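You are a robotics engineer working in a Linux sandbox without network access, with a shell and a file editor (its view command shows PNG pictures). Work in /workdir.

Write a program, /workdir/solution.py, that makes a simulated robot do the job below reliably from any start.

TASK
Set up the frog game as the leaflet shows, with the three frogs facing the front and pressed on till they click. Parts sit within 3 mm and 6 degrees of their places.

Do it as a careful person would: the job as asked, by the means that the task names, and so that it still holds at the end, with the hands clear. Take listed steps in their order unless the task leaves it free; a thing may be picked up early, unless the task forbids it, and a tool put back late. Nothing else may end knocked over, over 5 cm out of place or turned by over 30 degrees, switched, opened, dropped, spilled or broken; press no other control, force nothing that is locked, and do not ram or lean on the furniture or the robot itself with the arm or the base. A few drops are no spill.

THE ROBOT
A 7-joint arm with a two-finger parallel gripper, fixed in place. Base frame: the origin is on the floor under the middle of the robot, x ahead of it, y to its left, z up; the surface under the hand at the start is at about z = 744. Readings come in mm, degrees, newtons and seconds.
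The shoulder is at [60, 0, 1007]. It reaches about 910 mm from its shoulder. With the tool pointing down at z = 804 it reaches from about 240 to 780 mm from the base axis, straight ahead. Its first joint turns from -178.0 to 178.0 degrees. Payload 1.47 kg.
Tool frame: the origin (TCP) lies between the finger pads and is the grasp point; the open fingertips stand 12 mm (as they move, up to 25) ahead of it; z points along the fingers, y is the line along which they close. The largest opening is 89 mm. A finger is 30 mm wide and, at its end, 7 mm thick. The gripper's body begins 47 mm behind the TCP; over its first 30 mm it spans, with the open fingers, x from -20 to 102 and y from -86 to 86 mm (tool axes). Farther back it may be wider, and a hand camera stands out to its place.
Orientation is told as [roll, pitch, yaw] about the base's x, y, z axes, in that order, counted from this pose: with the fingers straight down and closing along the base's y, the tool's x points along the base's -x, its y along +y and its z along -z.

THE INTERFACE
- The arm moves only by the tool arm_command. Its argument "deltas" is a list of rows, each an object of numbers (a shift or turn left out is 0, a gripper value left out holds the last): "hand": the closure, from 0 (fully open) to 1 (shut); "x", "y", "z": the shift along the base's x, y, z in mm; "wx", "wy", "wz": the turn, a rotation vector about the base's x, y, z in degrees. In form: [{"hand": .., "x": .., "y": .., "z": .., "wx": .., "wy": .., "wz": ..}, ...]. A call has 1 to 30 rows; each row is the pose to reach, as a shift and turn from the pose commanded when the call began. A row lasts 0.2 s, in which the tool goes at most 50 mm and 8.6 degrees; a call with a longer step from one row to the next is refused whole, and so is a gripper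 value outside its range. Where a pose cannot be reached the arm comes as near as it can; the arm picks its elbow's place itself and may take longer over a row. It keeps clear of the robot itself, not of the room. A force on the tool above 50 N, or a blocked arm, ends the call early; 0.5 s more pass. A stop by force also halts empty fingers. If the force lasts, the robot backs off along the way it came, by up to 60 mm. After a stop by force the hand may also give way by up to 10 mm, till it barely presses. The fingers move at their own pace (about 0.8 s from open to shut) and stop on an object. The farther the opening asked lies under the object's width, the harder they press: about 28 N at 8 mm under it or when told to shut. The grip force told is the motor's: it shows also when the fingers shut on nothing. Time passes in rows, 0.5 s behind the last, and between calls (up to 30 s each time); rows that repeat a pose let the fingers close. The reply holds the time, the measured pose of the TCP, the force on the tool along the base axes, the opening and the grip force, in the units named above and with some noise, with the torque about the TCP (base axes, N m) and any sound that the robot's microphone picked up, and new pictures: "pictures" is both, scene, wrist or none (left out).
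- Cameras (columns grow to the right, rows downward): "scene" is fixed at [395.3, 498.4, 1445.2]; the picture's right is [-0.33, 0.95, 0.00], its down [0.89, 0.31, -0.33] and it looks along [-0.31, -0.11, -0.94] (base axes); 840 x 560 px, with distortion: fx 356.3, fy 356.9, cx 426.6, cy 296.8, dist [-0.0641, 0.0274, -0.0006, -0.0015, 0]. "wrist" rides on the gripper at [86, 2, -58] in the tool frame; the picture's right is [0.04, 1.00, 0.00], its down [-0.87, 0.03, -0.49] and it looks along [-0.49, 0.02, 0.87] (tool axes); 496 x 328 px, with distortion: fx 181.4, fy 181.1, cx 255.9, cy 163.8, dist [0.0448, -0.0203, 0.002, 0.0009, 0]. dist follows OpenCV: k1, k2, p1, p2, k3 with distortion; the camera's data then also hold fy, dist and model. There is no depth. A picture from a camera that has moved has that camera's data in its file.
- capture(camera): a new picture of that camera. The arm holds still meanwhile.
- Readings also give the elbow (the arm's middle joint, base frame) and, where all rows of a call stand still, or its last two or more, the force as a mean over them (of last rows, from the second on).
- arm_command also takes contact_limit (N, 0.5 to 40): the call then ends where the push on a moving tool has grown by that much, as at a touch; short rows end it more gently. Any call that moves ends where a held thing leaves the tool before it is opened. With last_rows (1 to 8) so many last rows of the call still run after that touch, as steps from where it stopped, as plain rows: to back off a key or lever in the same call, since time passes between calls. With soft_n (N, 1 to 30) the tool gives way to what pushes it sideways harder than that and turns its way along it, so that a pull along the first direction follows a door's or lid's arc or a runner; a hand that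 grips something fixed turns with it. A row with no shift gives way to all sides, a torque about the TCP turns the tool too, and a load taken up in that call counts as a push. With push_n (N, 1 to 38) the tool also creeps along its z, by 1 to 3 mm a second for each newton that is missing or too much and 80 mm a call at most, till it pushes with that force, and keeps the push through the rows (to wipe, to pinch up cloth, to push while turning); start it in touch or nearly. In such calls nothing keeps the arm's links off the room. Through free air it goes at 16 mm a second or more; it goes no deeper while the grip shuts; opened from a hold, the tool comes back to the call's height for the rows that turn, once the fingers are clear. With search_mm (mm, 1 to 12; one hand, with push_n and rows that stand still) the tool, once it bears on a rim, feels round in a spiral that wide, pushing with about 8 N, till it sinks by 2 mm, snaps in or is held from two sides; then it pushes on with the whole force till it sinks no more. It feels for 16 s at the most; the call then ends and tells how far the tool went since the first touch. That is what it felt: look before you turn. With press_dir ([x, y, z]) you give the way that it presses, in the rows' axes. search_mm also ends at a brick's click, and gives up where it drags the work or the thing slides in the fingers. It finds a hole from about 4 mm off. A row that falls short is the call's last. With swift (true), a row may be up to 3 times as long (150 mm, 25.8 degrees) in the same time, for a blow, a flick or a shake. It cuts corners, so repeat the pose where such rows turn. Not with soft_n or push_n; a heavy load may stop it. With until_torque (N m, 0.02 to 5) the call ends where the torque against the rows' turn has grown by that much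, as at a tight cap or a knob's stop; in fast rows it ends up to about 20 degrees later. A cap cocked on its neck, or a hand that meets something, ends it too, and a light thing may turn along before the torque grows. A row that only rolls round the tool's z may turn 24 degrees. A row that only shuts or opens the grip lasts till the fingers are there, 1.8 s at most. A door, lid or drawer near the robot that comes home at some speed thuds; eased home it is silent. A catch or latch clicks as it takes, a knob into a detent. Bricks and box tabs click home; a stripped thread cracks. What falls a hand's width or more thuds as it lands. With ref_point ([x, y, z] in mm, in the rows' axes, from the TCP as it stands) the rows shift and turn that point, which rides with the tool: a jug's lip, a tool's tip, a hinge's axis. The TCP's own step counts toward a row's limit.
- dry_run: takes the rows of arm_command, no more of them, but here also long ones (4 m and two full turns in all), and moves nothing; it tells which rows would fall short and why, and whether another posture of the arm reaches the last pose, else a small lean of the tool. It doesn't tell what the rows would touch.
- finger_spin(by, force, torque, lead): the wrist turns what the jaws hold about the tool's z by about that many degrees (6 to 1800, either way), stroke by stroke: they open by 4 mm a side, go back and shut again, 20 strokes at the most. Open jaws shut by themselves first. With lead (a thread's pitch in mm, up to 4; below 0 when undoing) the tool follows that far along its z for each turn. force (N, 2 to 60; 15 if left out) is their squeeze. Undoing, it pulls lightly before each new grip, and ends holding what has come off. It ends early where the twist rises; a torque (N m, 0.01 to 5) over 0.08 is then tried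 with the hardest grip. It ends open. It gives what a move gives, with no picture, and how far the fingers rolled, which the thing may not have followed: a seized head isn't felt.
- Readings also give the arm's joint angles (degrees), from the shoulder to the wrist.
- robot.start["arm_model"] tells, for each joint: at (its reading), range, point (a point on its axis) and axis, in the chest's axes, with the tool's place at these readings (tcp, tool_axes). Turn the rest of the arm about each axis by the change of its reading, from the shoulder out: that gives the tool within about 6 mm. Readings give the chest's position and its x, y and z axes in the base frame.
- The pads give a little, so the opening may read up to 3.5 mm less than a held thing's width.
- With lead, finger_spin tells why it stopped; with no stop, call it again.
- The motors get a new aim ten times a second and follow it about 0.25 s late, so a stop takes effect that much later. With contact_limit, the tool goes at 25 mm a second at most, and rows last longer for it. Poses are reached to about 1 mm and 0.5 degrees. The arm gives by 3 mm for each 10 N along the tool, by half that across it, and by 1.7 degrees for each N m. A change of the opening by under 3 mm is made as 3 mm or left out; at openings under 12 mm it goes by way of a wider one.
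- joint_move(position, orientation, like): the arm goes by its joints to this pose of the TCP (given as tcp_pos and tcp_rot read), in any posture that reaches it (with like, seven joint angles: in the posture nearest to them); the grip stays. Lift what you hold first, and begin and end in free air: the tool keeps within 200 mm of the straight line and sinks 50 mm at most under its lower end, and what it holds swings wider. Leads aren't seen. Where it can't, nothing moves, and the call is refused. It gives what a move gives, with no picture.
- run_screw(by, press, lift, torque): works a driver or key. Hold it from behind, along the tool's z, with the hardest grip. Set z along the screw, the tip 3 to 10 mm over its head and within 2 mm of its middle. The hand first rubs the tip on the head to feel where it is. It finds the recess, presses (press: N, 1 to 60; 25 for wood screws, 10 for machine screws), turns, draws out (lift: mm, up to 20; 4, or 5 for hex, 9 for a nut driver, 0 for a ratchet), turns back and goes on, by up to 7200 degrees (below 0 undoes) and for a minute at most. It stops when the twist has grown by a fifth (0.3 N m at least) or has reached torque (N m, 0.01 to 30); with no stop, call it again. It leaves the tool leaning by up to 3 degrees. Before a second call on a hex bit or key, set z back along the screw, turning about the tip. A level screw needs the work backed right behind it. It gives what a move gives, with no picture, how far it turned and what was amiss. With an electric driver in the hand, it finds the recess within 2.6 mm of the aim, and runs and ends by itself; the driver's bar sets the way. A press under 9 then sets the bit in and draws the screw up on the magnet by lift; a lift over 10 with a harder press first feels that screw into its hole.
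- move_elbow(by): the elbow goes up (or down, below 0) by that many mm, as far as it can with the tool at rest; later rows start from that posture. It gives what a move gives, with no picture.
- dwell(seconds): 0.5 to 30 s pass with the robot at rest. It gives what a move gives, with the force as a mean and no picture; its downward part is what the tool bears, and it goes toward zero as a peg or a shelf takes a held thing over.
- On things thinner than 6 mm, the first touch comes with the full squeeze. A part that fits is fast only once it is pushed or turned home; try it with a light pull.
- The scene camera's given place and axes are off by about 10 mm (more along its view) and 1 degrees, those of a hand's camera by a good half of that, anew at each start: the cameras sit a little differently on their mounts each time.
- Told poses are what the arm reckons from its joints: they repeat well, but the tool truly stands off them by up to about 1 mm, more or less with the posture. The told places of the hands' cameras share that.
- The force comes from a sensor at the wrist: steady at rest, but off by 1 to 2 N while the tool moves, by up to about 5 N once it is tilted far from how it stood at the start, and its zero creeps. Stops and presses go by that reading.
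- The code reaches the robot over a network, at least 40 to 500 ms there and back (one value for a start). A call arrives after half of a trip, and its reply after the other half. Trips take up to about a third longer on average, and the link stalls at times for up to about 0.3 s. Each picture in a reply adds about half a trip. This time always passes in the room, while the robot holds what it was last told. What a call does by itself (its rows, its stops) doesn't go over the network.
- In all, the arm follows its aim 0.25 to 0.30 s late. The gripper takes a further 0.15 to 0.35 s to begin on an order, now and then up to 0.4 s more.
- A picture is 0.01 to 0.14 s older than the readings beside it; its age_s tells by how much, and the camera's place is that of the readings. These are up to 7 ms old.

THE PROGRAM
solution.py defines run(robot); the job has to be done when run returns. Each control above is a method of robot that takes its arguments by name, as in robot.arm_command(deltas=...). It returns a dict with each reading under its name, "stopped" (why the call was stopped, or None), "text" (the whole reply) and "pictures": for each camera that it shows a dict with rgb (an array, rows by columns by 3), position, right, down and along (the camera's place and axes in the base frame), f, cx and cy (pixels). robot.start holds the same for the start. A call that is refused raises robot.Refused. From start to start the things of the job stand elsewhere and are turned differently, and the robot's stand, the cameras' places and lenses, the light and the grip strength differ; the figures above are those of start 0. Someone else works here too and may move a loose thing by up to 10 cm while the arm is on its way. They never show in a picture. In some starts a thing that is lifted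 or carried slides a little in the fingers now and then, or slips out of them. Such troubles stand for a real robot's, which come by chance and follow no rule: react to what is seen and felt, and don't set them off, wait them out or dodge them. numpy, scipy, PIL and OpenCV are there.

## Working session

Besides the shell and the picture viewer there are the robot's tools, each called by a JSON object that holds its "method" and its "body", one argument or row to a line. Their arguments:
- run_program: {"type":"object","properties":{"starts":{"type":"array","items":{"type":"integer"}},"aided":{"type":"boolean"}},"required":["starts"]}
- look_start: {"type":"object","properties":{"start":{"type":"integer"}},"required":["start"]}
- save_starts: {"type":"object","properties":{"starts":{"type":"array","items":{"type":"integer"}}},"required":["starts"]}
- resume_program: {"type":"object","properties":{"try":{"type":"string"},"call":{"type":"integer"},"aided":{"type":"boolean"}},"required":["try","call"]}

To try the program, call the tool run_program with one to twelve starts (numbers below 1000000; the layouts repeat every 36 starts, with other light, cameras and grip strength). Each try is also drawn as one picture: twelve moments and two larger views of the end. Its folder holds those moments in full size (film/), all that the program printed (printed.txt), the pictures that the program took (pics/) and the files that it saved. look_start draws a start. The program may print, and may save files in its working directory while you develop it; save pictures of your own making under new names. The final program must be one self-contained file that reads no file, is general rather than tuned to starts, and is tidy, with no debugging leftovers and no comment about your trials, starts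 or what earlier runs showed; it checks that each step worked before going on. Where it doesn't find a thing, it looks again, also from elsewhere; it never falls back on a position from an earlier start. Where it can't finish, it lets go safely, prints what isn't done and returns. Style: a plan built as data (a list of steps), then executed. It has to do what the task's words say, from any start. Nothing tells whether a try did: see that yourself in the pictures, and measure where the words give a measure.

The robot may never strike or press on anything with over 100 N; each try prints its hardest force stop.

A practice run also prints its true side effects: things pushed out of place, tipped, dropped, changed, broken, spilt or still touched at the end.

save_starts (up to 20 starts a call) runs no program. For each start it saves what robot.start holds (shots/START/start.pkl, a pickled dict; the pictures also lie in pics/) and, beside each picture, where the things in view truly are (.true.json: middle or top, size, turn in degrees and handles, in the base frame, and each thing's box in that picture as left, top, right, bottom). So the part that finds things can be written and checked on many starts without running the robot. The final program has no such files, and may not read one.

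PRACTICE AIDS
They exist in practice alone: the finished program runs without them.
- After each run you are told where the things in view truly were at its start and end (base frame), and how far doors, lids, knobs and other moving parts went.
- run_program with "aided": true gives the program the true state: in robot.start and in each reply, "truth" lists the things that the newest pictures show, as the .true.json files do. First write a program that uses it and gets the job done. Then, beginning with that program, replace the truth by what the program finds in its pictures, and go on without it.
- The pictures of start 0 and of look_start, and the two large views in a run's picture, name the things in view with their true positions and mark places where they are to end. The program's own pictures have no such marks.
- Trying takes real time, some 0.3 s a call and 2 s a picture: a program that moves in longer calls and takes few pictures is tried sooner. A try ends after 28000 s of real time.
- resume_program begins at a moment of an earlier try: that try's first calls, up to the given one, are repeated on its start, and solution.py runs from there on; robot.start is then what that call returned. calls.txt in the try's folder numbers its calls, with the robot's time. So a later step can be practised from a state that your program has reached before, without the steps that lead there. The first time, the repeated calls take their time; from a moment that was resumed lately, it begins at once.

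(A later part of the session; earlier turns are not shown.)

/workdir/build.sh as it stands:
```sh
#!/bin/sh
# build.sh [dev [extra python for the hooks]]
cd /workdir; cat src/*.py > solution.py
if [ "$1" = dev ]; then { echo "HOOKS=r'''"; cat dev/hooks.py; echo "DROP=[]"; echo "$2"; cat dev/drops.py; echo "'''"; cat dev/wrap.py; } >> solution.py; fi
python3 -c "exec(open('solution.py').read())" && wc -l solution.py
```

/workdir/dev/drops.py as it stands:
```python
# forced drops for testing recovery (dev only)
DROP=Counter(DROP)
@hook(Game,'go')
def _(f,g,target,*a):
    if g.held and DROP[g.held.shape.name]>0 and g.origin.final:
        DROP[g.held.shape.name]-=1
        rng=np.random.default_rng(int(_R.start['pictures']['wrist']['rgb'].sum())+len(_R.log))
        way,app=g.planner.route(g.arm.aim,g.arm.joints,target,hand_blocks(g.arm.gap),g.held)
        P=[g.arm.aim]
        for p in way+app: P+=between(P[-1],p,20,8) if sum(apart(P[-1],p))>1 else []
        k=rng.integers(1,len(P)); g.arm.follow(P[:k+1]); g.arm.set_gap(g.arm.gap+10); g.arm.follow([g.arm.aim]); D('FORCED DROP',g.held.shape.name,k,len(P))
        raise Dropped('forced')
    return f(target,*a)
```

{"method": "run_program", "body": {
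  "starts": [3000,3002,3004,3006,3008,3010,3012,3014,3016,3018,3021,3023]
}}

```text
start 3000: the program ran to its end; ended at 1611 s after 653 calls; force stops 0; side effects: none; picture: runs/040_start3000/film.png
truly, at the start (base frame, mm): yellow back board middle [469.0, 140.0, 803.0], turned 164.0 degrees; blue side board middle [487.0, 194.0, 784.0], turned -16.0 degrees; blue side board middle [503.0, 249.0, 784.0], turned -16.0 degrees; red paddle wheel middle [393.0, -347.0, 748.0], turned 169.0 degrees; white arch middle [302.0, -504.0, 770.0], turned 73.0 degrees; white arch middle [347.0, -517.0, 770.0], turned 73.0 degrees; gold throwing ring middle [325.0, -633.0, 739.0], turned 177.0 degrees; gold throwing ring middle [278.0, -112.0, 739.0], turned 97.0 degrees; silver throwing ring middle [602.0, -499.0, 739.0], turned 27.0 degrees; large gold frog middle [512.0, -446.0, 757.0], turned -149.0 degrees; small green frog middle [510.0, -538.0, 751.0], turned -7.0 degrees; small green frog middle [426.0, -502.0, 751.0], turned 16.0 degrees; frog game base middle [474.0, -147.0, 786.0], turned -112.0 degrees; arch holder middle [325.0, -510.0, 744.0], turned -107.0 degrees
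truly, at the end (base frame, mm): yellow back board middle [567.0, -184.0, 853.0], turned -112.0 degrees; blue side board middle [431.0, -284.0, 833.0], turned -22.0 degrees; blue side board middle [539.0, -18.0, 833.0], turned -22.0 degrees; red paddle wheel middle [437.0, -132.0, 829.0], turned -112.0 degrees; white arch middle [479.0, -69.0, 820.0], turned -112.0 degrees; white arch middle [423.0, -206.0, 820.0], turned 68.0 degrees; gold throwing ring middle [430.0, -10.0, 808.0], turned -115.0 degrees; gold throwing ring middle [429.0, -9.0, 818.0], turned -164.0 degrees; silver throwing ring middle [348.0, -214.0, 818.0], turned 68.0 degrees; silver throwing ring middle [347.0, -214.0, 808.0], turned 93.0 degrees; large gold frog middle [516.0, -164.0, 834.0], turned -112.0 degrees; small green frog middle [490.0, -240.0, 827.0], turned -113.0 degrees; small green frog middle [550.0, -91.0, 827.0], turned -111.0 degrees; frog game base middle [474.0, -147.0, 786.0], turned -112.0 degrees; leaflet middle [805.0, -148.0, 869.0], turned -97.0 degrees
green frog on the left: it slipped out of the fingers
green frog on the right: it slipped out of the fingers
gold frog in the middle: it slipped out of the fingers
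The game is set up.

start 3002: the program ran to its end; ended at 1149 s after 473 calls; force stops 0; side effects: none; picture: runs/040_start3002/film.png
truly, at the start (base frame, mm): yellow back board middle [125.0, 703.0, 806.0], turned -128.0 degrees; blue side board middle [81.0, 739.0, 787.0], turned 52.0 degrees; blue side board middle [37.0, 774.0, 787.0], turned 52.0 degrees; red paddle wheel middle [192.0, 283.0, 752.0], turned -78.0 degrees; white arch middle [524.0, 135.0, 774.0], turned 150.0 degrees; white arch middle [548.0, 176.0, 774.0], turned 150.0 degrees; gold throwing ring middle [389.0, 107.0, 743.0], turned -82.0 degrees; gold throwing ring middle [633.0, 422.0, 743.0], turned 29.0 degrees; silver throwing ring middle [313.0, 206.0, 743.0], turned 39.0 degrees; silver throwing ring middle [431.0, 516.0, 743.0], turned 10.0 degrees; large gold frog middle [554.0, 379.0, 768.0], turned 128.0 degrees; small green frog middle [432.0, 298.0, 761.0], turned -170.0 degrees; small green frog middle [621.0, 257.0, 761.0], turned -24.0 degrees; arch holder middle [536.0, 155.0, 748.0], turned -30.0 degrees; frog game base middle [265.0, 441.0, 789.0], turned -46.0 degrees
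truly, at the end (base frame, mm): yellow back board middle [337.0, 510.0, 855.0], turned -46.0 degrees; blue side board middle [175.0, 551.0, 835.0], turned 44.0 degrees; blue side board middle [372.0, 346.0, 835.0], turned 44.0 degrees; red paddle wheel middle [237.0, 413.0, 831.0], turned -46.0 degrees; white arch middle [197.0, 476.0, 822.0], turned -46.0 degrees; white arch middle [298.0, 371.0, 822.0], turned -46.0 degrees; gold throwing ring middle [123.0, 457.0, 820.0], turned -5.0 degrees; gold throwing ring middle [124.0, 457.0, 811.0], turned 163.0 degrees; silver throwing ring middle [275.0, 299.0, 820.0], turned 155.0 degrees; silver throwing ring middle [275.0, 299.0, 811.0], turned 24.0 degrees; large gold frog middle [298.0, 472.0, 836.0], turned -46.0 degrees; small green frog middle [356.0, 417.0, 829.0], turned -47.0 degrees; small green frog middle [246.0, 532.0, 829.0], turned -47.0 degrees; frog game base middle [265.0, 441.0, 789.0], turned -46.0 degrees
paddle wheel in its cradle: it slipped out of the fingers
The game is set up.

start 3004: the program ran to its end; ended at 1089 s after 459 calls; force stops 0; side effects: none; picture: runs/040_start3004/film.png
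truly, at the start (base frame, mm): yellow back board middle [285.0, 515.0, 817.0], turned -130.0 degrees; blue side board middle [244.0, 552.0, 797.0], turned 50.0 degrees; blue side board middle [201.0, 588.0, 797.0], turned 50.0 degrees; red paddle wheel middle [668.0, 65.0, 762.0], turned -146.0 degrees; white arch middle [525.0, -40.0, 784.0], turned 138.0 degrees; white arch middle [556.0, -6.0, 784.0], turned 138.0 degrees; gold throwing ring middle [744.0, 64.0, 754.0], turned 103.0 degrees; gold throwing ring middle [325.0, 152.0, 754.0], turned 154.0 degrees; silver throwing ring middle [582.0, 119.0, 754.0], turned 133.0 degrees; silver throwing ring middle [387.0, 17.0, 754.0], turned -139.0 degrees; large gold frog middle [672.0, 192.0, 769.0], turned -60.0 degrees; small green frog middle [688.0, 15.0, 772.0], turned -74.0 degrees; small green frog middle [749.0, -3.0, 765.0], turned -97.0 degrees; frog game base middle [410.0, 276.0, 800.0], turned -32.0 degrees; slotted board holder middle [243.0, 551.0, 758.0], turned -40.0 degrees
truly, at the end (base frame, mm): yellow back board middle [462.0, 358.0, 865.0], turned 148.0 degrees; blue side board middle [535.0, 210.0, 846.0], turned 58.0 degrees; blue side board middle [296.0, 359.0, 846.0], turned 58.0 degrees; red paddle wheel middle [389.0, 241.0, 841.0], turned 148.0 degrees; white arch middle [335.0, 292.0, 833.0], turned 148.0 degrees; white arch middle [458.0, 216.0, 833.0], turned 149.0 degrees; gold throwing ring middle [270.0, 256.0, 821.0], turned 145.0 degrees; gold throwing ring middle [270.0, 256.0, 831.0], turned -42.0 degrees; silver throwing ring middle [453.0, 141.0, 821.0], turned 166.0 degrees; silver throwing ring middle [453.0, 141.0, 831.0], turned -127.0 degrees; large gold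 frog middle [433.0, 312.0, 846.0], turned -32.0 degrees; small green frog middle [368.0, 358.0, 840.0], turned -34.0 degrees; small green frog middle [502.0, 274.0, 840.0], turned -31.0 degrees; frog game base middle [409.0, 274.0, 800.0], turned -32.0 degrees; leaflet middle [707.0, 415.0, 890.0], turned -46.0 degrees; arch holder middle [541.0, -23.0, 758.0], turned -42.0 degrees
The game is set up.

start 3006: the program ran to its end; ended at 1075 s after 421 calls; force stops 0; side effects: none; picture: runs/040_start3006/film.png
truly, at the start (base frame, mm): yellow back board middle [231.0, 566.0, 811.0], turned -126.0 degrees; blue side board middle [187.0, 600.0, 792.0], turned 54.0 degrees; blue side board middle [141.0, 633.0, 792.0], turned 54.0 degrees; red paddle wheel middle [589.0, 31.0, 756.0], turned 41.0 degrees; white arch middle [651.0, 109.0, 778.0], turned 152.0 degrees; white arch middle [673.0, 150.0, 778.0], turned 152.0 degrees; gold throwing ring middle [520.0, 106.0, 747.0], turned 103.0 degrees; gold throwing ring middle [768.0, 22.0, 747.0], turned -150.0 degrees; silver throwing ring middle [804.0, 109.0, 747.0], turned -41.0 degrees; silver throwing ring middle [725.0, 278.0, 747.0], turned 37.0 degrees; large gold frog middle [788.0, 267.0, 773.0], turned 70.0 degrees; small green frog middle [622.0, 280.0, 766.0], turned 147.0 degrees; small green frog middle [680.0, 234.0, 766.0], turned 34.0 degrees
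truly, at the end (base frame, mm): yellow back board middle [519.0, 369.0, 859.0], turned -77.0 degrees; blue side board middle [465.0, 211.0, 840.0], turned 13.0 degrees; blue side board middle [402.0, 487.0, 840.0], turned 13.0 degrees; red paddle wheel middle [385.0, 337.0, 836.0], turned -77.0 degrees; white arch middle [383.0, 412.0, 827.0], turned -77.0 degrees; white arch middle [415.0, 271.0, 827.0], turned -77.0 degrees; gold throwing ring middle [310.0, 432.0, 815.0], turned 146.0 degrees; gold throwing ring middle [310.0, 432.0, 825.0], turned -89.0 degrees; silver throwing ring middle [359.0, 221.0, 825.0], turned 63.0 degrees; silver throwing ring middle [359.0, 221.0, 815.0], turned 63.0 degrees; large gold frog middle [466.0, 357.0, 841.0], turned -77.0 degrees; small green frog middle [488.0, 280.0, 834.0], turned -78.0 degrees; small green frog middle [453.0, 435.0, 834.0], turned -78.0 degrees; frog game base middle [423.0, 347.0, 794.0], turned -77.0 degrees
The game is set up.

start 3008: the program ran to its end; ended at 1609 s after 561 calls; force stops 0; side effects: none; picture: runs/040_start3008/film.png
truly, at the start (base frame, mm): yellow back board middle [80.0, 611.0, 799.0], turned -169.0 degrees; blue side board middle [71.0, 665.0, 780.0], turned 11.0 degrees; blue side board middle [60.0, 719.0, 780.0], turned 11.0 degrees; red paddle wheel middle [554.0, 445.0, 746.0], turned -29.0 degrees; white arch middle [517.0, 178.0, 767.0], turned -20.0 degrees; white arch middle [532.0, 221.0, 767.0], turned 161.0 degrees; gold throwing ring middle [251.0, 282.0, 737.0], turned 141.0 degrees; gold throwing ring middle [433.0, 304.0, 737.0], turned -38.0 degrees; silver throwing ring middle [361.0, 211.0, 737.0], turned -120.0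 degrees; silver throwing ring middle [719.0, 172.0, 737.0], turned 76.0 degrees; large gold frog middle [526.0, 383.0, 754.0], turned -55.0 degrees; small green frog middle [639.0, 393.0, 755.0], turned -31.0 degrees; small green frog middle [651.0, 225.0, 749.0], turned -7.0 degrees; frog game base middle [300.0, 459.0, 782.0], turned -41.0 degrees; leaflet middle [452.0, 710.0, 861.0], turned -47.0 degrees; arch holder middle [525.0, 199.0, 742.0], turned -19.0 degrees
truly, at the end (base frame, mm): yellow back board middle [363.0, 531.0, 846.0], turned -41.0 degrees; blue side board middle [203.0, 558.0, 827.0], turned 49.0 degrees; blue side board middle [411.0, 376.0, 827.0], turned 49.0 degrees; red paddle wheel middle [274.0, 429.0, 823.0], turned 139.0 degrees; white arch middle [231.0, 487.0, 815.0], turned 139.0 degrees; white arch middle [337.0, 394.0, 815.0], turned -41.0 degrees; gold throwing ring middle [161.0, 461.0, 813.0], turned 26.0 degrees; gold throwing ring middle [161.0, 461.0, 803.0], turned 81.0 degrees; silver throwing ring middle [320.0, 321.0, 813.0], turned -24.0 degrees; silver throwing ring middle [321.0, 322.0, 803.0], turned 118.0 degrees; large gold frog middle [328.0, 491.0, 828.0], turned -41.0 degrees; small green frog middle [273.0, 546.0, 822.0], turned -41.0 degrees; small green frog middle [390.0, 443.0, 822.0], turned -42.0 degrees; frog game base middle [300.0, 458.0, 782.0], turned -41.0 degrees
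gold frog in the middle: it slipped out of the fingers
The game is set up.

start 3010: the program ran to its end; ended at 992 s after 409 calls; force stops 0; side effects: none; picture: runs/040_start3010/film.png
truly, at the start (base frame, mm): yellow back board middle [267.0, 514.0, 810.0], turned -147.0 degrees; blue side board middle [238.0, 562.0, 791.0], turned 33.0 degrees; blue side board middle [207.0, 609.0, 791.0], turned 33.0 degrees; red paddle wheel middle [787.0, 177.0, 755.0], turned 15.0 degrees; white arch middle [559.0, 8.0, 777.0], turned 143.0 degrees; white arch middle [587.0, 45.0, 777.0], turned 143.0 degrees; gold throwing ring middle [284.0, 211.0, 746.0], turned 64.0 degrees; gold throwing ring middle [453.0, -23.0, 746.0], turned -12.0 degrees; silver throwing ring middle [720.0, -34.0, 746.0], turned -11.0 degrees; silver throwing ring middle [392.0, 49.0, 746.0], turned -165.0 degrees; large gold frog middle [515.0, 143.0, 772.0], turned -11.0 degrees; small green frog middle [668.0, 263.0, 765.0], turned -87.0 degrees; small green frog middle [735.0, 96.0, 765.0], turned 11.0 degrees; frog game base middle [390.0, 312.0, 793.0], turned -49.0 degrees; slotted board holder middle [236.0, 561.0, 751.0], turned -57.0 degrees
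truly, at the end (base frame, mm): yellow back board middle [465.0, 377.0, 859.0], turned -49.0 degrees; blue side board middle [492.0, 213.0, 839.0], turned 42.0 degrees; blue side board middle [305.0, 426.0, 839.0], turned 41.0 degrees; red paddle wheel middle [360.0, 286.0, 835.0], turned 131.0 degrees; white arch middle [323.0, 351.0, 826.0], turned -49.0 degrees; white arch middle [420.0, 241.0, 826.0], turned 131.0 degrees; gold throwing ring middle [249.0, 334.0, 824.0], turned -87.0 degrees; gold throwing ring middle [249.0, 333.0, 814.0], turned 44.0 degrees; silver throwing ring middle [394.0, 169.0, 814.0], turned 17.0 degrees; silver throwing ring middle [394.0, 170.0, 824.0], turned -76.0 degrees; large gold frog middle [424.0, 342.0, 840.0], turned -50.0 degrees; small green frog middle [374.0, 404.0, 833.0], turned -49.0 degrees; small green frog middle [479.0, 285.0, 833.0], turned -49.0 degrees; frog game base middle [390.0, 312.0, 793.0], turned -49.0 degrees; slotted board holder middle [236.0, 561.0, 751.0], turned -57.0 degrees
The game is set up.

start 3012: the program ran to its end; ended at 1196 s after 518 calls; force stops 1, the hardest at 50 N; side effects: none; picture: runs/040_start3012/film.png
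truly, at the start (base frame, mm): yellow back board middle [572.0, 436.0, 820.0], turned 169.0 degrees; blue side board middle [584.0, 493.0, 800.0], turned -11.0 degrees; blue side board middle [595.0, 549.0, 800.0], turned -11.0 degrees; red paddle wheel middle [391.0, 179.0, 764.0], turned -56.0 degrees; white arch middle [506.0, -214.0, 787.0], turned 131.0 degrees; white arch middle [542.0, -182.0, 787.0], turned 131.0 degrees; gold throwing ring middle [389.0, 309.0, 755.0], turned 50.0 degrees; gold throwing ring middle [687.0, -251.0, 755.0], turned 73.0 degrees; silver throwing ring middle [502.0, -58.0, 755.0], turned -164.0 degrees; silver throwing ring middle [444.0, -71.0, 755.0], turned -3.0 degrees; large gold frog middle [647.0, -28.0, 781.0], turned -92.0 degrees; small green frog middle [578.0, -78.0, 767.0], turned 63.0 degrees; small green frog middle [715.0, -182.0, 767.0], turned 151.0 degrees; arch holder middle [524.0, -198.0, 760.0], turned -49.0 degrees; frog game base middle [559.0, 212.0, 803.0], turned -96.0 degrees
truly, at the end (base frame, mm): yellow back board middle [660.0, 201.0, 870.0], turned -96.0 degrees; blue side board middle [586.0, 355.0, 850.0], turned -6.0 degrees; blue side board middle [555.0, 65.0, 850.0], turned -6.0 degrees; red paddle wheel middle [519.0, 216.0, 845.0], turned -96.0 degrees; white arch middle [526.0, 140.0, 836.0], turned -96.0 degrees; white arch middle [542.0, 289.0, 836.0], turned -96.0 degrees; gold throwing ring middle [478.0, 332.0, 835.0], turned -60.0 degrees; gold throwing ring middle [478.0, 332.0, 825.0], turned 127.0 degrees; silver throwing ring middle [455.0, 110.0, 825.0], turned -170.0 degrees; silver throwing ring middle [454.0, 110.0, 835.0], turned 9.0 degrees; large gold frog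 middle [605.0, 207.0, 851.0], turned -96.0 degrees; small green frog middle [618.0, 287.0, 844.0], turned -96.0 degrees; small green frog middle [600.0, 125.0, 844.0], turned -96.0 degrees; frog game base middle [559.0, 211.0, 803.0], turned -96.0 degrees; slotted board holder middle [558.0, 472.0, 760.0], turned -95.0 degrees
The game is set up.

start 3014: the program ran to its end; ended at 1182 s after 443 calls; force stops 0; side effects: none; picture: runs/040_start3014/film.png
truly, at the start (base frame, mm): yellow back board middle [167.0, 570.0, 801.0], turned -146.0 degrees; blue side board middle [138.0, 617.0, 782.0], turned 34.0 degrees; blue side board middle [107.0, 664.0, 782.0], turned 34.0 degrees; red paddle wheel middle [625.0, 362.0, 747.0], turned 99.0 degrees; white arch middle [520.0, 187.0, 769.0], turned 113.0 degrees; white arch middle [563.0, 205.0, 769.0], turned 113.0 degrees; gold throwing ring middle [437.0, 258.0, 738.0], turned -47.0 degrees; gold throwing ring middle [426.0, 134.0, 738.0], turned 56.0 degrees; silver throwing ring middle [473.0, 62.0, 738.0], turned -113.0 degrees; silver throwing ring middle [277.0, 234.0, 738.0], turned 174.0 degrees; large gold frog middle [557.0, 418.0, 763.0], turned -22.0 degrees; small green frog middle [508.0, 308.0, 756.0], turned -97.0 degrees; small green frog middle [649.0, 22.0, 750.0], turned -2.0 degrees; arch holder middle [541.0, 196.0, 743.0], turned -67.0 degrees; frog game base middle [329.0, 429.0, 784.0], turned -50.0 degrees
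truly, at the end (base frame, mm): yellow back board middle [404.0, 491.0, 849.0], turned -50.0 degrees; blue side board middle [428.0, 329.0, 829.0], turned 40.0 degrees; blue side board middle [248.0, 543.0, 829.0], turned 40.0 degrees; red paddle wheel middle [299.0, 404.0, 825.0], turned 130.0 degrees; white arch middle [357.0, 359.0, 816.0], turned -50.0 degrees; white arch middle [265.0, 468.0, 816.0], turned -50.0 degrees; gold throwing ring middle [191.0, 452.0, 805.0], turned 73.0 degrees; gold throwing ring middle [191.0, 453.0, 815.0], turned 111.0 degrees; silver throwing ring middle [329.0, 288.0, 805.0], turned -83.0 degrees; silver throwing ring middle [328.0, 288.0, 815.0], turned 25.0 degrees; large gold frog middle [363.0, 457.0, 830.0], turned -49.0 degrees; small green frog middle [316.0, 520.0, 823.0], turned -50.0 degrees; small green frog middle [417.0, 400.0, 823.0], turned -49.0 degrees; frog game base middle [329.0, 429.0, 784.0], turned -50.0 degrees; slotted board holder middle [136.0, 616.0, 743.0], turned -56.0 degrees
The game is set up.

start 3016: the program ran to its end; ended at 1800 s after 628 calls; force stops 0; side effects: none; picture: runs/040_start3016/film.png
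truly, at the start (base frame, mm): yellow back board middle [442.0, 552.0, 800.0], turned 157.0 degrees; blue side board middle [466.0, 603.0, 781.0], turned -23.0 degrees; blue side board middle [488.0, 656.0, 781.0], turned -23.0 degrees; red paddle wheel middle [511.0, 75.0, 745.0], turned 99.0 degrees; white arch middle [439.0, -80.0, 767.0], turned 109.0 degrees; white arch middle [484.0, -64.0, 767.0], turned 109.0 degrees; gold throwing ring middle [721.0, -66.0, 736.0], turned 88.0 degrees; gold throwing ring middle [373.0, 67.0, 736.0], turned 179.0 degrees; silver throwing ring middle [308.0, 292.0, 736.0], turned 58.0 degrees; silver throwing ring middle [584.0, -182.0, 736.0], turned 72.0 degrees; large gold frog middle [576.0, 94.0, 754.0], turned 76.0 degrees; small green frog middle [661.0, -6.0, 755.0], turned -127.0 degrees; small green frog middle [585.0, -32.0, 755.0], turned -36.0 degrees; arch holder middle [461.0, -72.0, 741.0], turned -71.0 degrees
truly, at the end (base frame, mm): yellow back board middle [563.0, 305.0, 850.0], turned -85.0 degrees; blue side board middle [462.0, 441.0, 830.0], turned 5.0 degrees; blue side board middle [488.0, 154.0, 830.0], turned 5.0 degrees; red paddle wheel middle [423.0, 294.0, 825.0], turned -85.0 degrees; white arch middle [432.0, 368.0, 817.0], turned -85.0 degrees; white arch middle [445.0, 220.0, 817.0], turned 95.0 degrees; gold throwing ring middle [362.0, 398.0, 805.0], turned 145.0 degrees; gold throwing ring middle [362.0, 398.0, 815.0], turned -55.0 degrees; silver throwing ring middle [381.0, 179.0, 815.0], turned -89.0 degrees; silver throwing ring middle [381.0, 178.0, 805.0], turned 127.0 degrees; large gold frog middle [508.0, 300.0, 831.0], turned -85.0 degrees; small green frog middle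 [520.0, 220.0, 824.0], turned -86.0 degrees; small green frog middle [506.0, 381.0, 824.0], turned -86.0 degrees; frog game base middle [463.0, 296.0, 783.0], turned -85.0 degrees
arch on the right: it slipped out of the fingers
arch on the right: the arch does not come to sit in its place
The game is set up.

start 3018: the program ran to its end; ended at 1002 s after 425 calls; force stops 0; side effects: none; picture: runs/040_start3018/film.png
truly, at the start (base frame, mm): yellow back board middle [115.0, 687.0, 808.0], turned -145.0 degrees; blue side board middle [85.0, 733.0, 789.0], turned 35.0 degrees; blue side board middle [54.0, 778.0, 789.0], turned 35.0 degrees; red paddle wheel middle [288.0, 336.0, 754.0], turned -178.0 degrees; white arch middle [586.0, 177.0, 776.0], turned 132.0 degrees; white arch middle [620.0, 208.0, 776.0], turned 132.0 degrees; gold throwing ring middle [470.0, 347.0, 746.0], turned -118.0 degrees; gold throwing ring middle [621.0, 537.0, 746.0], turned 164.0 degrees; silver throwing ring middle [532.0, 164.0, 746.0], turned -105.0 degrees; silver throwing ring middle [585.0, 324.0, 746.0], turned 167.0 degrees; large gold frog middle [658.0, 382.0, 770.0], turned -59.0 degrees; small green frog middle [585.0, 415.0, 764.0], turned -19.0 degrees; small green frog middle [696.0, 321.0, 764.0], turned 44.0 degrees; arch holder middle [603.0, 192.0, 750.0], turned -48.0 degrees
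truly, at the end (base frame, mm): yellow back board middle [353.0, 609.0, 855.0], turned 176.0 degrees; blue side board middle [209.0, 533.0, 836.0], turned 86.0 degrees; blue side board middle [485.0, 515.0, 836.0], turned 86.0 degrees; red paddle wheel middle [345.0, 474.0, 832.0], turned 176.0 degrees; white arch middle [273.0, 494.0, 823.0], turned 176.0 degrees; white arch middle [415.0, 484.0, 823.0], turned 176.0 degrees; gold throwing ring middle [234.0, 432.0, 812.0], turned 34.0 degrees; gold throwing ring middle [234.0, 431.0, 821.0], turned 147.0 degrees; silver throwing ring middle [446.0, 417.0, 821.0], turned -105.0 degrees; silver throwing ring middle [446.0, 417.0, 812.0], turned -176.0 degrees; large gold frog middle [349.0, 556.0, 837.0], turned -4.0 degrees; small green frog middle [427.0, 555.0, 830.0], turned -4.0 degrees; small green frog middle [272.0, 566.0, 830.0], turned -4.0 degrees; frog game base middle [346.0, 513.0, 791.0], turned -4.0 degrees
The game is set up.

start 3021: the program ran to its end; ended at 970 s after 428 calls; force stops 0; side effects: none; picture: runs/040_start3021/film.png
truly, at the start (base frame, mm): yellow back board middle [44.0, 570.0, 806.0], turned -149.0 degrees; blue side board middle [17.0, 618.0, 787.0], turned 31.0 degrees; blue side board middle [-11.0, 666.0, 787.0], turned 31.0 degrees; red paddle wheel middle [480.0, 358.0, 752.0], turned 36.0 degrees; white arch middle [441.0, 188.0, 774.0], turned 121.0 degrees; white arch middle [480.0, 211.0, 774.0], turned 121.0 degrees; gold throwing ring middle [419.0, 132.0, 744.0], turned -69.0 degrees; gold throwing ring middle [230.0, 263.0, 744.0], turned -175.0 degrees; silver throwing ring middle [358.0, 165.0, 744.0], turned 24.0 degrees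; silver throwing ring middle [674.0, 83.0, 744.0], turned 159.0 degrees; large gold frog middle [583.0, 388.0, 769.0], turned -36.0 degrees; small green frog middle [545.0, 273.0, 762.0], turned -37.0 degrees; small green frog middle [633.0, 231.0, 755.0], turned -133.0 degrees; frog game base middle [291.0, 434.0, 789.0], turned -12.0 degrees; slotted board holder middle [16.0, 617.0, 748.0], turned -59.0 degrees
truly, at the end (base frame, mm): yellow back board middle [312.0, 528.0, 854.0], turned 168.0 degrees; blue side board middle [157.0, 473.0, 835.0], turned 78.0 degrees; blue side board middle [430.0, 415.0, 835.0], turned 78.0 degrees; red paddle wheel middle [284.0, 395.0, 830.0], turned -12.0 degrees; white arch middle [216.0, 424.0, 822.0], turned 168.0 degrees; white arch middle [356.0, 395.0, 822.0], turned 168.0 degrees; gold throwing ring middle [168.0, 368.0, 810.0], turned -19.0 degrees; gold throwing ring middle [168.0, 369.0, 820.0], turned -32.0 degrees; silver throwing ring middle [377.0, 323.0, 820.0], turned 40.0 degrees; silver throwing ring middle [376.0, 323.0, 810.0], turned -155.0 degrees; large gold frog middle [300.0, 476.0, 836.0], turned -12.0 degrees; small green frog middle [225.0, 496.0, 829.0], turned -12.0 degrees; small green frog middle [378.0, 464.0, 829.0], turned -12.0 degrees; frog game base middle [291.0, 433.0, 789.0], turned -12.0 degrees; arch holder middle [461.0, 199.0, 748.0], turned -59.0 degrees
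The game is set up.

start 3023: the program ran to its end; ended at 1470 s after 545 calls; force stops 0; side effects: none; picture: runs/040_start3023/film.png
truly, at the start (base frame, mm): yellow back board middle [163.0, 629.0, 806.0], turned -143.0 degrees; blue side board middle [130.0, 676.0, 786.0], turned 37.0 degrees; blue side board middle [96.0, 722.0, 786.0], turned 37.0 degrees; red paddle wheel middle [719.0, 114.0, 751.0], turned 152.0 degrees; white arch middle [488.0, 84.0, 773.0], turned -30.0 degrees; white arch middle [512.0, 124.0, 773.0], turned 149.0 degrees; gold throwing ring middle [348.0, 170.0, 742.0], turned -143.0 degrees; gold throwing ring middle [582.0, 74.0, 742.0], turned 98.0 degrees; silver throwing ring middle [439.0, 208.0, 742.0], turned 82.0 degrees; silver throwing ring middle [747.0, 164.0, 742.0], turned -141.0 degrees; large gold frog middle [498.0, 294.0, 758.0], turned -38.0 degrees; small green frog middle [588.0, 195.0, 761.0], turned -75.0 degrees; small green frog middle [678.0, 281.0, 761.0], turned 8.0 degrees; arch holder middle [500.0, 104.0, 747.0], turned -31.0 degrees
truly, at the end (base frame, mm): yellow back board middle [375.0, 468.0, 855.0], turned -45.0 degrees; blue side board middle [210.0, 506.0, 835.0], turned 45.0 degrees; blue side board middle [414.0, 305.0, 835.0], turned 45.0 degrees; red paddle wheel middle [275.0, 370.0, 831.0], turned -45.0 degrees; white arch middle [235.0, 431.0, 822.0], turned 135.0 degrees; white arch middle [339.0, 328.0, 822.0], turned -45.0 degrees; gold throwing ring middle [160.0, 409.0, 820.0], turned 0.0 degrees; gold throwing ring middle [160.0, 408.0, 810.0], turned -143.0 degrees; silver throwing ring middle [318.0, 255.0, 820.0], turned 158.0 degrees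; silver throwing ring middle [318.0, 253.0, 810.0], turned -110.0 degrees; large gold frog middle [336.0, 429.0, 836.0], turned -45.0 degrees; small green frog middle [282.0, 489.0, 829.0], turned -46.0 degrees; small green frog middle [396.0, 376.0, 829.0], turned -46.0 degrees; frog game base middle [304.0, 397.0, 789.0], turned -45.0 degrees; leaflet middle [483.0, 564.0, 860.0], turned -41.0 degrees
gold frog in the middle: it slipped out of the fingers
The game is set up.
```

```bash
cd /workdir && cp solution.py solution_040.py && cat > ends/040 <<'E'
3000: 567 -184 853 -112,431 -284 833 -22,539 -18 833 -22,437 -132 829 -112,479 -69 820 -112,423 -206 820 68,430 -10 808 0,429 -9 818 0,348 -214 818 0,347 -214 808 0,516 -164 834 -112,490 -240 827 -113,550 -91 827 -111,474 -147 786 -112
3002: 337 510 855 -46,175 551 835 44,372 346 835 44,237 413 831 -46,197 476 822 -46,298 371 822 -46,123 457 820 0,124 457 811 0,275 299 820 0,275 299 811 0,298 472 836 -46,356 417 829 -47,246 532 829 -47,265 441 789 -46
3004: 462 358 865 148,535 210 846 58,296 359 846 58,389 241 841 148,335 292 833 148,458 216 833 149,270 256 821 0,270 256 831 0,453 141 821 0,453 141 831 0,433 312 846 -32,368 358 840 -34,502 274 840 -31,409 274 800 -32
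3006: 519 369 859 -77,465 211 840 13,402 487 840 13,385 337 836 -77,383 412 827 -77,415 271 827 -77,310 432 815 0,310 432 825 0,359 221 825 0,359 221 815 0,466 357 841 -77,488 280 834 -78,453 435 834 -78,423 347 794 -77
3008: 363 531 846 -41,203 558 827 49,411 376 827 49,274 429 823 139,231 487 815 139,337 394 815 -41,161 461 813 0,161 461 803 0,320 321 813 0,321 322 803 0,328 491 828 -41,273 546 822 -41,390 443 822 -42,300 458 782 -41
3010: 465 377 859 -49,492 213 839 42,305 426 839 41,360 286 835 131,323 351 826 -49,420 241 826 131,249 334 824 0,249 333 814 0,394 169 814 0,394 170 824 0,424 342 840 -50,374 404 833 -49,479 285 833 -49,390 312 793 -49
3012: 660 201 870 -96,586 355 850 -6,555 65 850 -6,519 216 845 -96,526 140 836 -96,542 289 836 -96,478 332 835 0,478 332 825 0,455 110 825 0,454 110 835 0,605 207 851 -96,618 287 844 -96,600 125 844 -96,559 211 803 -96
3014: 404 491 849 -50,428 329 829 40,248 543 829 40,299 404 825 130,357 359 816 -50,265 468 816 -50,191 452 805 0,191 453 815 0,329 288 805 0,328 288 815 0,363 457 830 -49,316 520 823 -50,417 400 823 -49,329 429 784 -50
3016: 563 305 850 -85,462 441 830 5,488 154 830 5,423 294 825 -85,432 368 817 -85,445 220 817 95,362 398 805 0,362 398 815 0,381 179 815 0,381 178 805 0,508 300 831 -85,520 220 824 -86,506 381 824 -86,463 296 783 -85
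3018: 353 609 855 176,209 533 836 86,485 515 836 86,345 474 832 176,273 494 823 176,415 484 823 176,234 432 812 0,234 431 821 0,446 417 821 0,446 417 812 0,349 556 837 -4,427 555 830 -4,272 566 830 -4,346 513 791 -4
3021: 312 528 854 168,157 473 835 78,430 415 835 78,284 395 830 -12,216 424 822 168,356 395 822 168,168 368 810 0,168 369 820 0,377 323 820 0,376 323 810 0,300 476 836 -12,225 496 829 -12,378 464 829 -12,291 433 789 -12
3023: 375 468 855 -45,210 506 835 45,414 305 835 45,275 370 831 -45,235 431 822 135,339 328 822 -45,160 409 820 0,160 408 810 0,318 255 820 0,318 253 810 0,336 429 836 -45,282 489 829 -46,396 376 829 -46,304 397 789 -45
E
python3 chk.py ends/040; echo; ls runs/040_start3012; grep -n -i -E "stop|force" runs/040_start3012/calls.txt | grep -v -i "contact" | head -10; head -c 600 runs/040_start3012/calls.txt; for s in runs/040_start*; do echo -n "$s clicks: "; grep -c -i click $s/calls.txt; done
```

```text
3000 s0.983 worst 1.8 mm (side) z 0.4 yaw 1.1 frog z [-0.  -0.1 -0.1] OK
3002 s0.974 worst 1.4 mm (side) z 0.8 yaw 0.8 frog z [-0.  -0.1 -0.1] OK
3004 s0.965 worst 2.0 mm (side) z 0.8 yaw 2.0 frog z [-0.8  0.   0. ] OK
3006 s0.968 worst 1.4 mm (wheel) z 0.3 yaw 0.8 frog z [ 0.1 -0.  -0. ] OK
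3008 s0.946 worst 1.6 mm (side) z 0.6 yaw 0.8 frog z [-0.1  0.6  0.6] OK
3010 s0.972 worst 1.4 mm (sr) z 0.6 yaw 1.3 frog z [ 0.  -0.1 -0.1] OK
3012 s0.998 worst 1.4 mm (side) z 0.8 yaw 0.1 frog z [-0.1  0.   0. ] OK
3014 s0.956 worst 2.1 mm (sr) z 0.8 yaw 1.0 frog z [-0.  -0.2 -0.2] OK
3016 s0.987 worst 2.0 mm (side) z 0.8 yaw 1.1 frog z [-0.1 -0.1 -0.1] OK
3018 s0.947 worst 2.0 mm (wheel) z 0.4 yaw 0.1 frog z [ 0.1 -0.2 -0.2] OK
3021 s0.955 worst 1.5 mm (side) z 0.7 yaw 0.0 frog z [0.2 0.  0. ] OK
3023 s0.980 worst 1.9 mm (wheel) z 0.5 yaw 1.3 frog z [-0. -0. -0.] OK

calls.txt
film
film.png
pics
printed.txt
solution.py
1 6.1 s arm_command
2 6.2 s capture
3 9.0 s arm_command
4 9.1 s capture
5 12.9 s arm_command
6 13.1 s capture
7 17.5 s arm_command
8 17.7 s capture
9 22.9 s arm_command
10 24.9 s joint_move
11 25.0 s capture
12 30.0 s arm_command
13 30.1 s capture
14 37.1 s arm_command
15 37.9 s arm_command
16 38.0 s capture
17 40.5 s arm_command
18 40.7 s capture
19 43.8 s arm_command
20 43.9 s capture
21 48.0 s arm_command
22 48.1 s capture
23 53.1 s arm_command
24 53.2 s capture
25 56.7 s arm_command
26 56.8 s capture
27 59.6 s arm_command
28 59.7 s capture
29 62.9 s arm_command
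30 63.0 s capture
31 65.9 s runs/040_start3000 clicks: 0
runs/040_start3002 clicks: 0
runs/040_start3004 clicks: 0
runs/040_start3006 clicks: 0
runs/040_start3008 clicks: 0
runs/040_start3010 clicks: 0
runs/040_start3012 clicks: 0
runs/040_start3014 clicks: 0
runs/040_start3016 clicks: 0
runs/040_start3018 clicks: 0
runs/040_start3021 clicks: 0
runs/040_start3023 clicks: 0
```

View /workdir/runs/040_start3012/film.png

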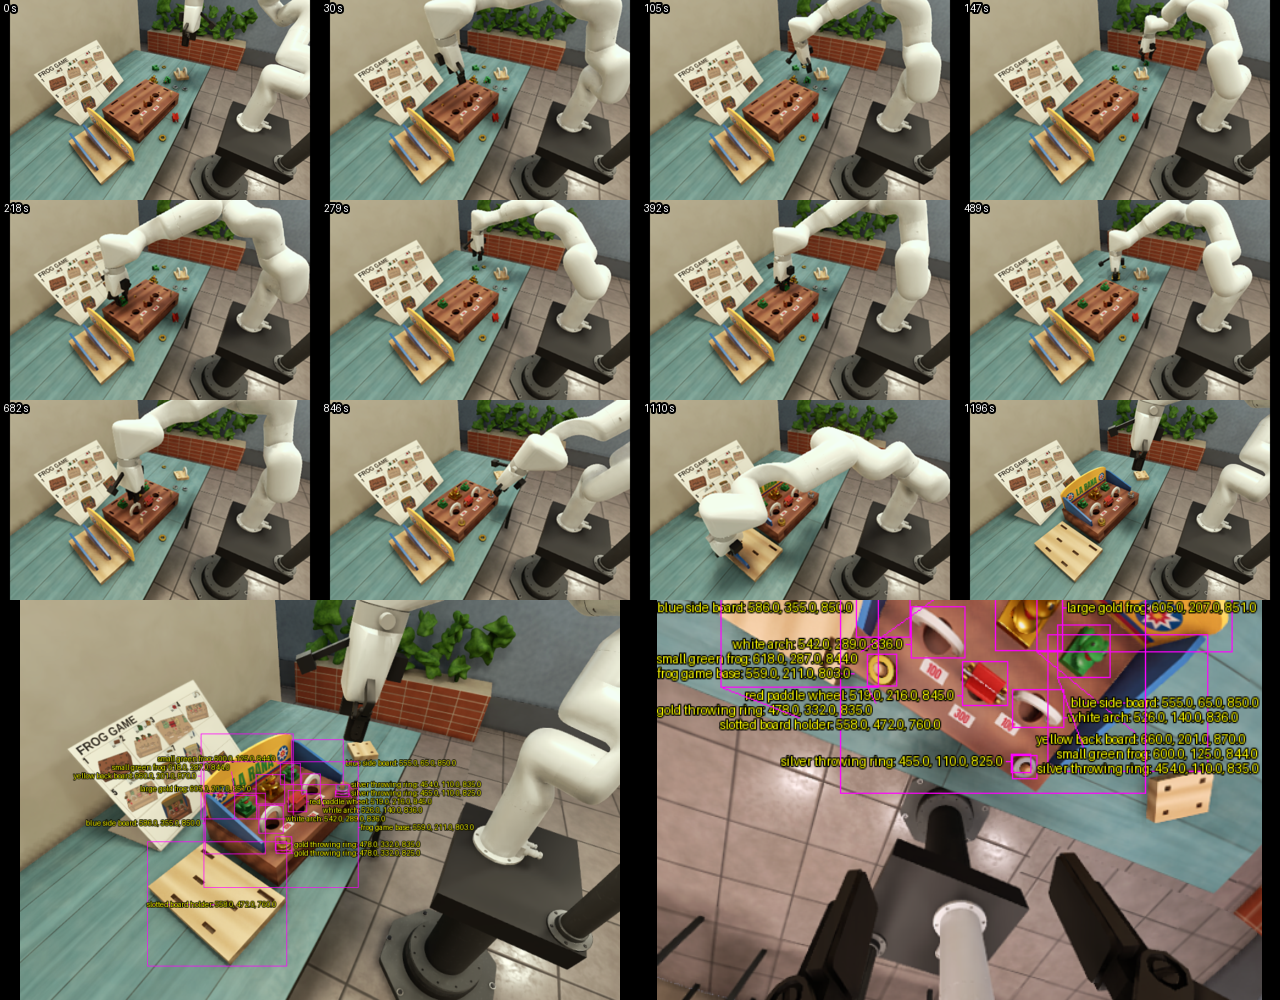

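```bash
cd /workdir
./build.sh dev "MAXT=12; MAXCALLS=1400" && cat lg.py | head -30; sed -n 380,520p runs/040_start3012/calls.txt | tr '\n' ';' | sed 's/ s arm_command/a/g; s/ s capture/c/g'
```

```text
1952 solution.py
import sys,re,glob,numpy as np
def nums(s): return [float(x) for x in re.findall(r'-?\d+\.?\d*',s)]
def odd(l):
    t=l.split('] ',1)[-1].strip()
    e=re.search(r'<err \[(.*?)\] top(\S+) y(\S+)',l)
    bad=bool(e) and not re.search(r't(9|10)\d/',l) and (np.linalg.norm(nums(e[1]))>3 or (abs(float(e[2]))>3 and 'track_base' not in l) or abs(float(e[3]))>2.5)
    if t.startswith(('refit/','fit/')):
        q=float(re.search(r'\] (\d\.\d\d)',t)[1]); return bad or q<.4
    if t.startswith('huntS'): return False
    if t.startswith('hunt'): return True
    if t.startswith('pick cost'): return 'final False' in t or nums(t)[0]>6
    if t.startswith('held gap'): return False
    if t.startswith('let go'): v=nums(t); return max(map(abs,v[:3]))>3 or max(map(abs,v[6:]))>4.5
    if t.startswith(('3.5 row','4 row')) and 'touch' in t: return False
    if t.startswith('NOWAY') and int(nums(l)[0])<12: return False
    if t.startswith('SEARCH row 3: it sank'): return False
    if t.startswith('snap'): return nums(t)[-1]>33
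    if t.startswith(('base base','POSTURE')): return False
    if t.startswith('STOCK'): return 'missing []' not in t
    return True
for a in sys.argv[1:]:
  r,_,s=a.partition('/')
  for f in sorted(glob.glob('runs/%s_start%s/dev.txt'%(r,s or '*'))):
    print('#####',f.split('/')[1]); head=None; last=None
    for l in open(f):
        l=re.sub(r' +',' ',l.rstrip())
        if '] ==' in l: head=l if l.split('==')[1]!=last else None; continue
        if '] END' in l: l=l[:30]
        if odd(l):
            if head: print(head); last=head.split('==')[1]; head=None
380 872.5a;381 878.4a;382 878.5c;383 880.7a;384 884.5a;385 886.0a;386 887.5a;387 890.1a;388 890.2c;389 894.3a;390 894.4c;391 901.0a;392 903.0a;393 903.1c;394 907.6a;395 907.7c;396 912.1a;397 914.7a;398 914.8c;399 917.8a;400 919.4a;401 921.0a;402 924.8a;403 924.9c;404 927.1a;405 930.7a;406 932.1a;407 933.3a;408 936.0a;409 936.1c;410 939.4a;411 939.5c;412 947.0a;413 947.1c;414 950.8a;415 950.9c;416 957.6a;417 960.3a;418 962.9a;419 964.4a;420 967.0a;421 968.8a;422 970.0a;423 972.7a;424 974.7a;425 974.8c;426 979.7a;427 979.9c;428 984.8a;429 987.4a;430 987.5c;431 990.5a;432 991.7a;433 994.5a;434 999.9a;435 1004.5a;436 1004.6c;437 1006.1a;438 1009.4a;439 1010.4a;440 1011.6a;441 1012.6a;442 1013.6a;443 1016.3a;444 1017.6a;445 1018.9a;446 1021.5a;447 1021.6c;448 1025.4a;449 1025.5c;450 1032.4a;451 1035.3a;452 1035.5c;453 1041.0a;454 1041.1c;455 1046.0a;456 1048.6a;457 1048.7c;458 1051.7a;459 1053.2a;460 1055.9a;461 1059.1a;462 1063.9a;463 1064.0c;464 1065.5a;465 1068.7a;466 1069.8a;467 1070.9a;468 1071.9a;469 1073.0a;470 1074.0a;471 1076.7a;472 1078.1a;473 1079.3a;474 1082.0a;475 1082.1c;476 1085.9a;477 1086.0c;478 1090.7a;479 1090.8c;480 1096.3a;481 1096.4c;482 1101.7a;483 1104.4a;484 1104.5c;485 1107.5a;486 1108.5a;487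 1110.0a;488 1112.7a;489 1120.2a;490 1121.4a;491 1127.5a;492 1127.6c;493 1129.2a;494 1132.4a;495 1133.4a;496 1134.5a;497 1136.3a;498 1154.3a;499 1156.4a;500 1157.6a;501 1160.3a;502 1160.4c;503 1164.9a;504 1166.0a;505 1166.1c;506 1169.2a;507 1169.3c;508 1174.8a;509 1174.9c;510 1180.6a;511 1180.7c;512 1181.4c;513 1185.8a;514 1186.0c;515 1189.6a;516 1189.7c;517 1195.9a;518 1196.0c;
```

{"method": "run_program", "body": {
  "starts": [3012],
  "aided": true
}}

```text
start 3012: the program ran to its end; ended at 1172 s after 497 calls; force stops 0; side effects: none; picture: runs/041_start3012/film.png
truly, at the start (base frame, mm): yellow back board middle [572.0, 436.0, 820.0], turned 169.0 degrees; blue side board middle [584.0, 493.0, 800.0], turned -11.0 degrees; blue side board middle [595.0, 549.0, 800.0], turned -11.0 degrees; red paddle wheel middle [391.0, 179.0, 764.0], turned -56.0 degrees; white arch middle [506.0, -214.0, 787.0], turned 131.0 degrees; white arch middle [542.0, -182.0, 787.0], turned 131.0 degrees; gold throwing ring middle [389.0, 309.0, 755.0], turned 50.0 degrees; gold throwing ring middle [687.0, -251.0, 755.0], turned 73.0 degrees; silver throwing ring middle [502.0, -58.0, 755.0], turned -164.0 degrees; silver throwing ring middle [444.0, -71.0, 755.0], turned -3.0 degrees; large gold frog middle [647.0, -28.0, 781.0], turned -92.0 degrees; small green frog middle [578.0, -78.0, 767.0], turned 63.0 degrees; small green frog middle [715.0, -182.0, 767.0], turned 151.0 degrees; arch holder middle [524.0, -198.0, 760.0], turned -49.0 degrees; frog game base middle [559.0, 212.0, 803.0], turned -96.0 degrees
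truly, at the end (base frame, mm): yellow back board middle [660.0, 201.0, 870.0], turned -96.0 degrees; blue side board middle [586.0, 355.0, 850.0], turned -6.0 degrees; blue side board middle [555.0, 66.0, 850.0], turned -6.0 degrees; red paddle wheel middle [519.0, 217.0, 845.0], turned -96.0 degrees; white arch middle [526.0, 140.0, 836.0], turned -96.0 degrees; white arch middle [542.0, 288.0, 836.0], turned -96.0 degrees; gold throwing ring middle [477.0, 332.0, 835.0], turned -55.0 degrees; gold throwing ring middle [478.0, 332.0, 825.0], turned 137.0 degrees; silver throwing ring middle [455.0, 110.0, 825.0], turned 179.0 degrees; silver throwing ring middle [455.0, 111.0, 835.0], turned 7.0 degrees; large gold frog middle [605.0, 207.0, 851.0], turned -95.0 degrees; small green frog middle [618.0, 287.0, 844.0], turned -95.0 degrees; small green frog middle [600.0, 125.0, 844.0], turned -96.0 degrees; frog game base middle [559.0, 211.0, 803.0], turned -96.0 degrees; slotted board holder middle [558.0, 472.0, 760.0], turned -95.0 degrees
upper silver ring on the right post: the silver ring has moved
The game is set up.
```

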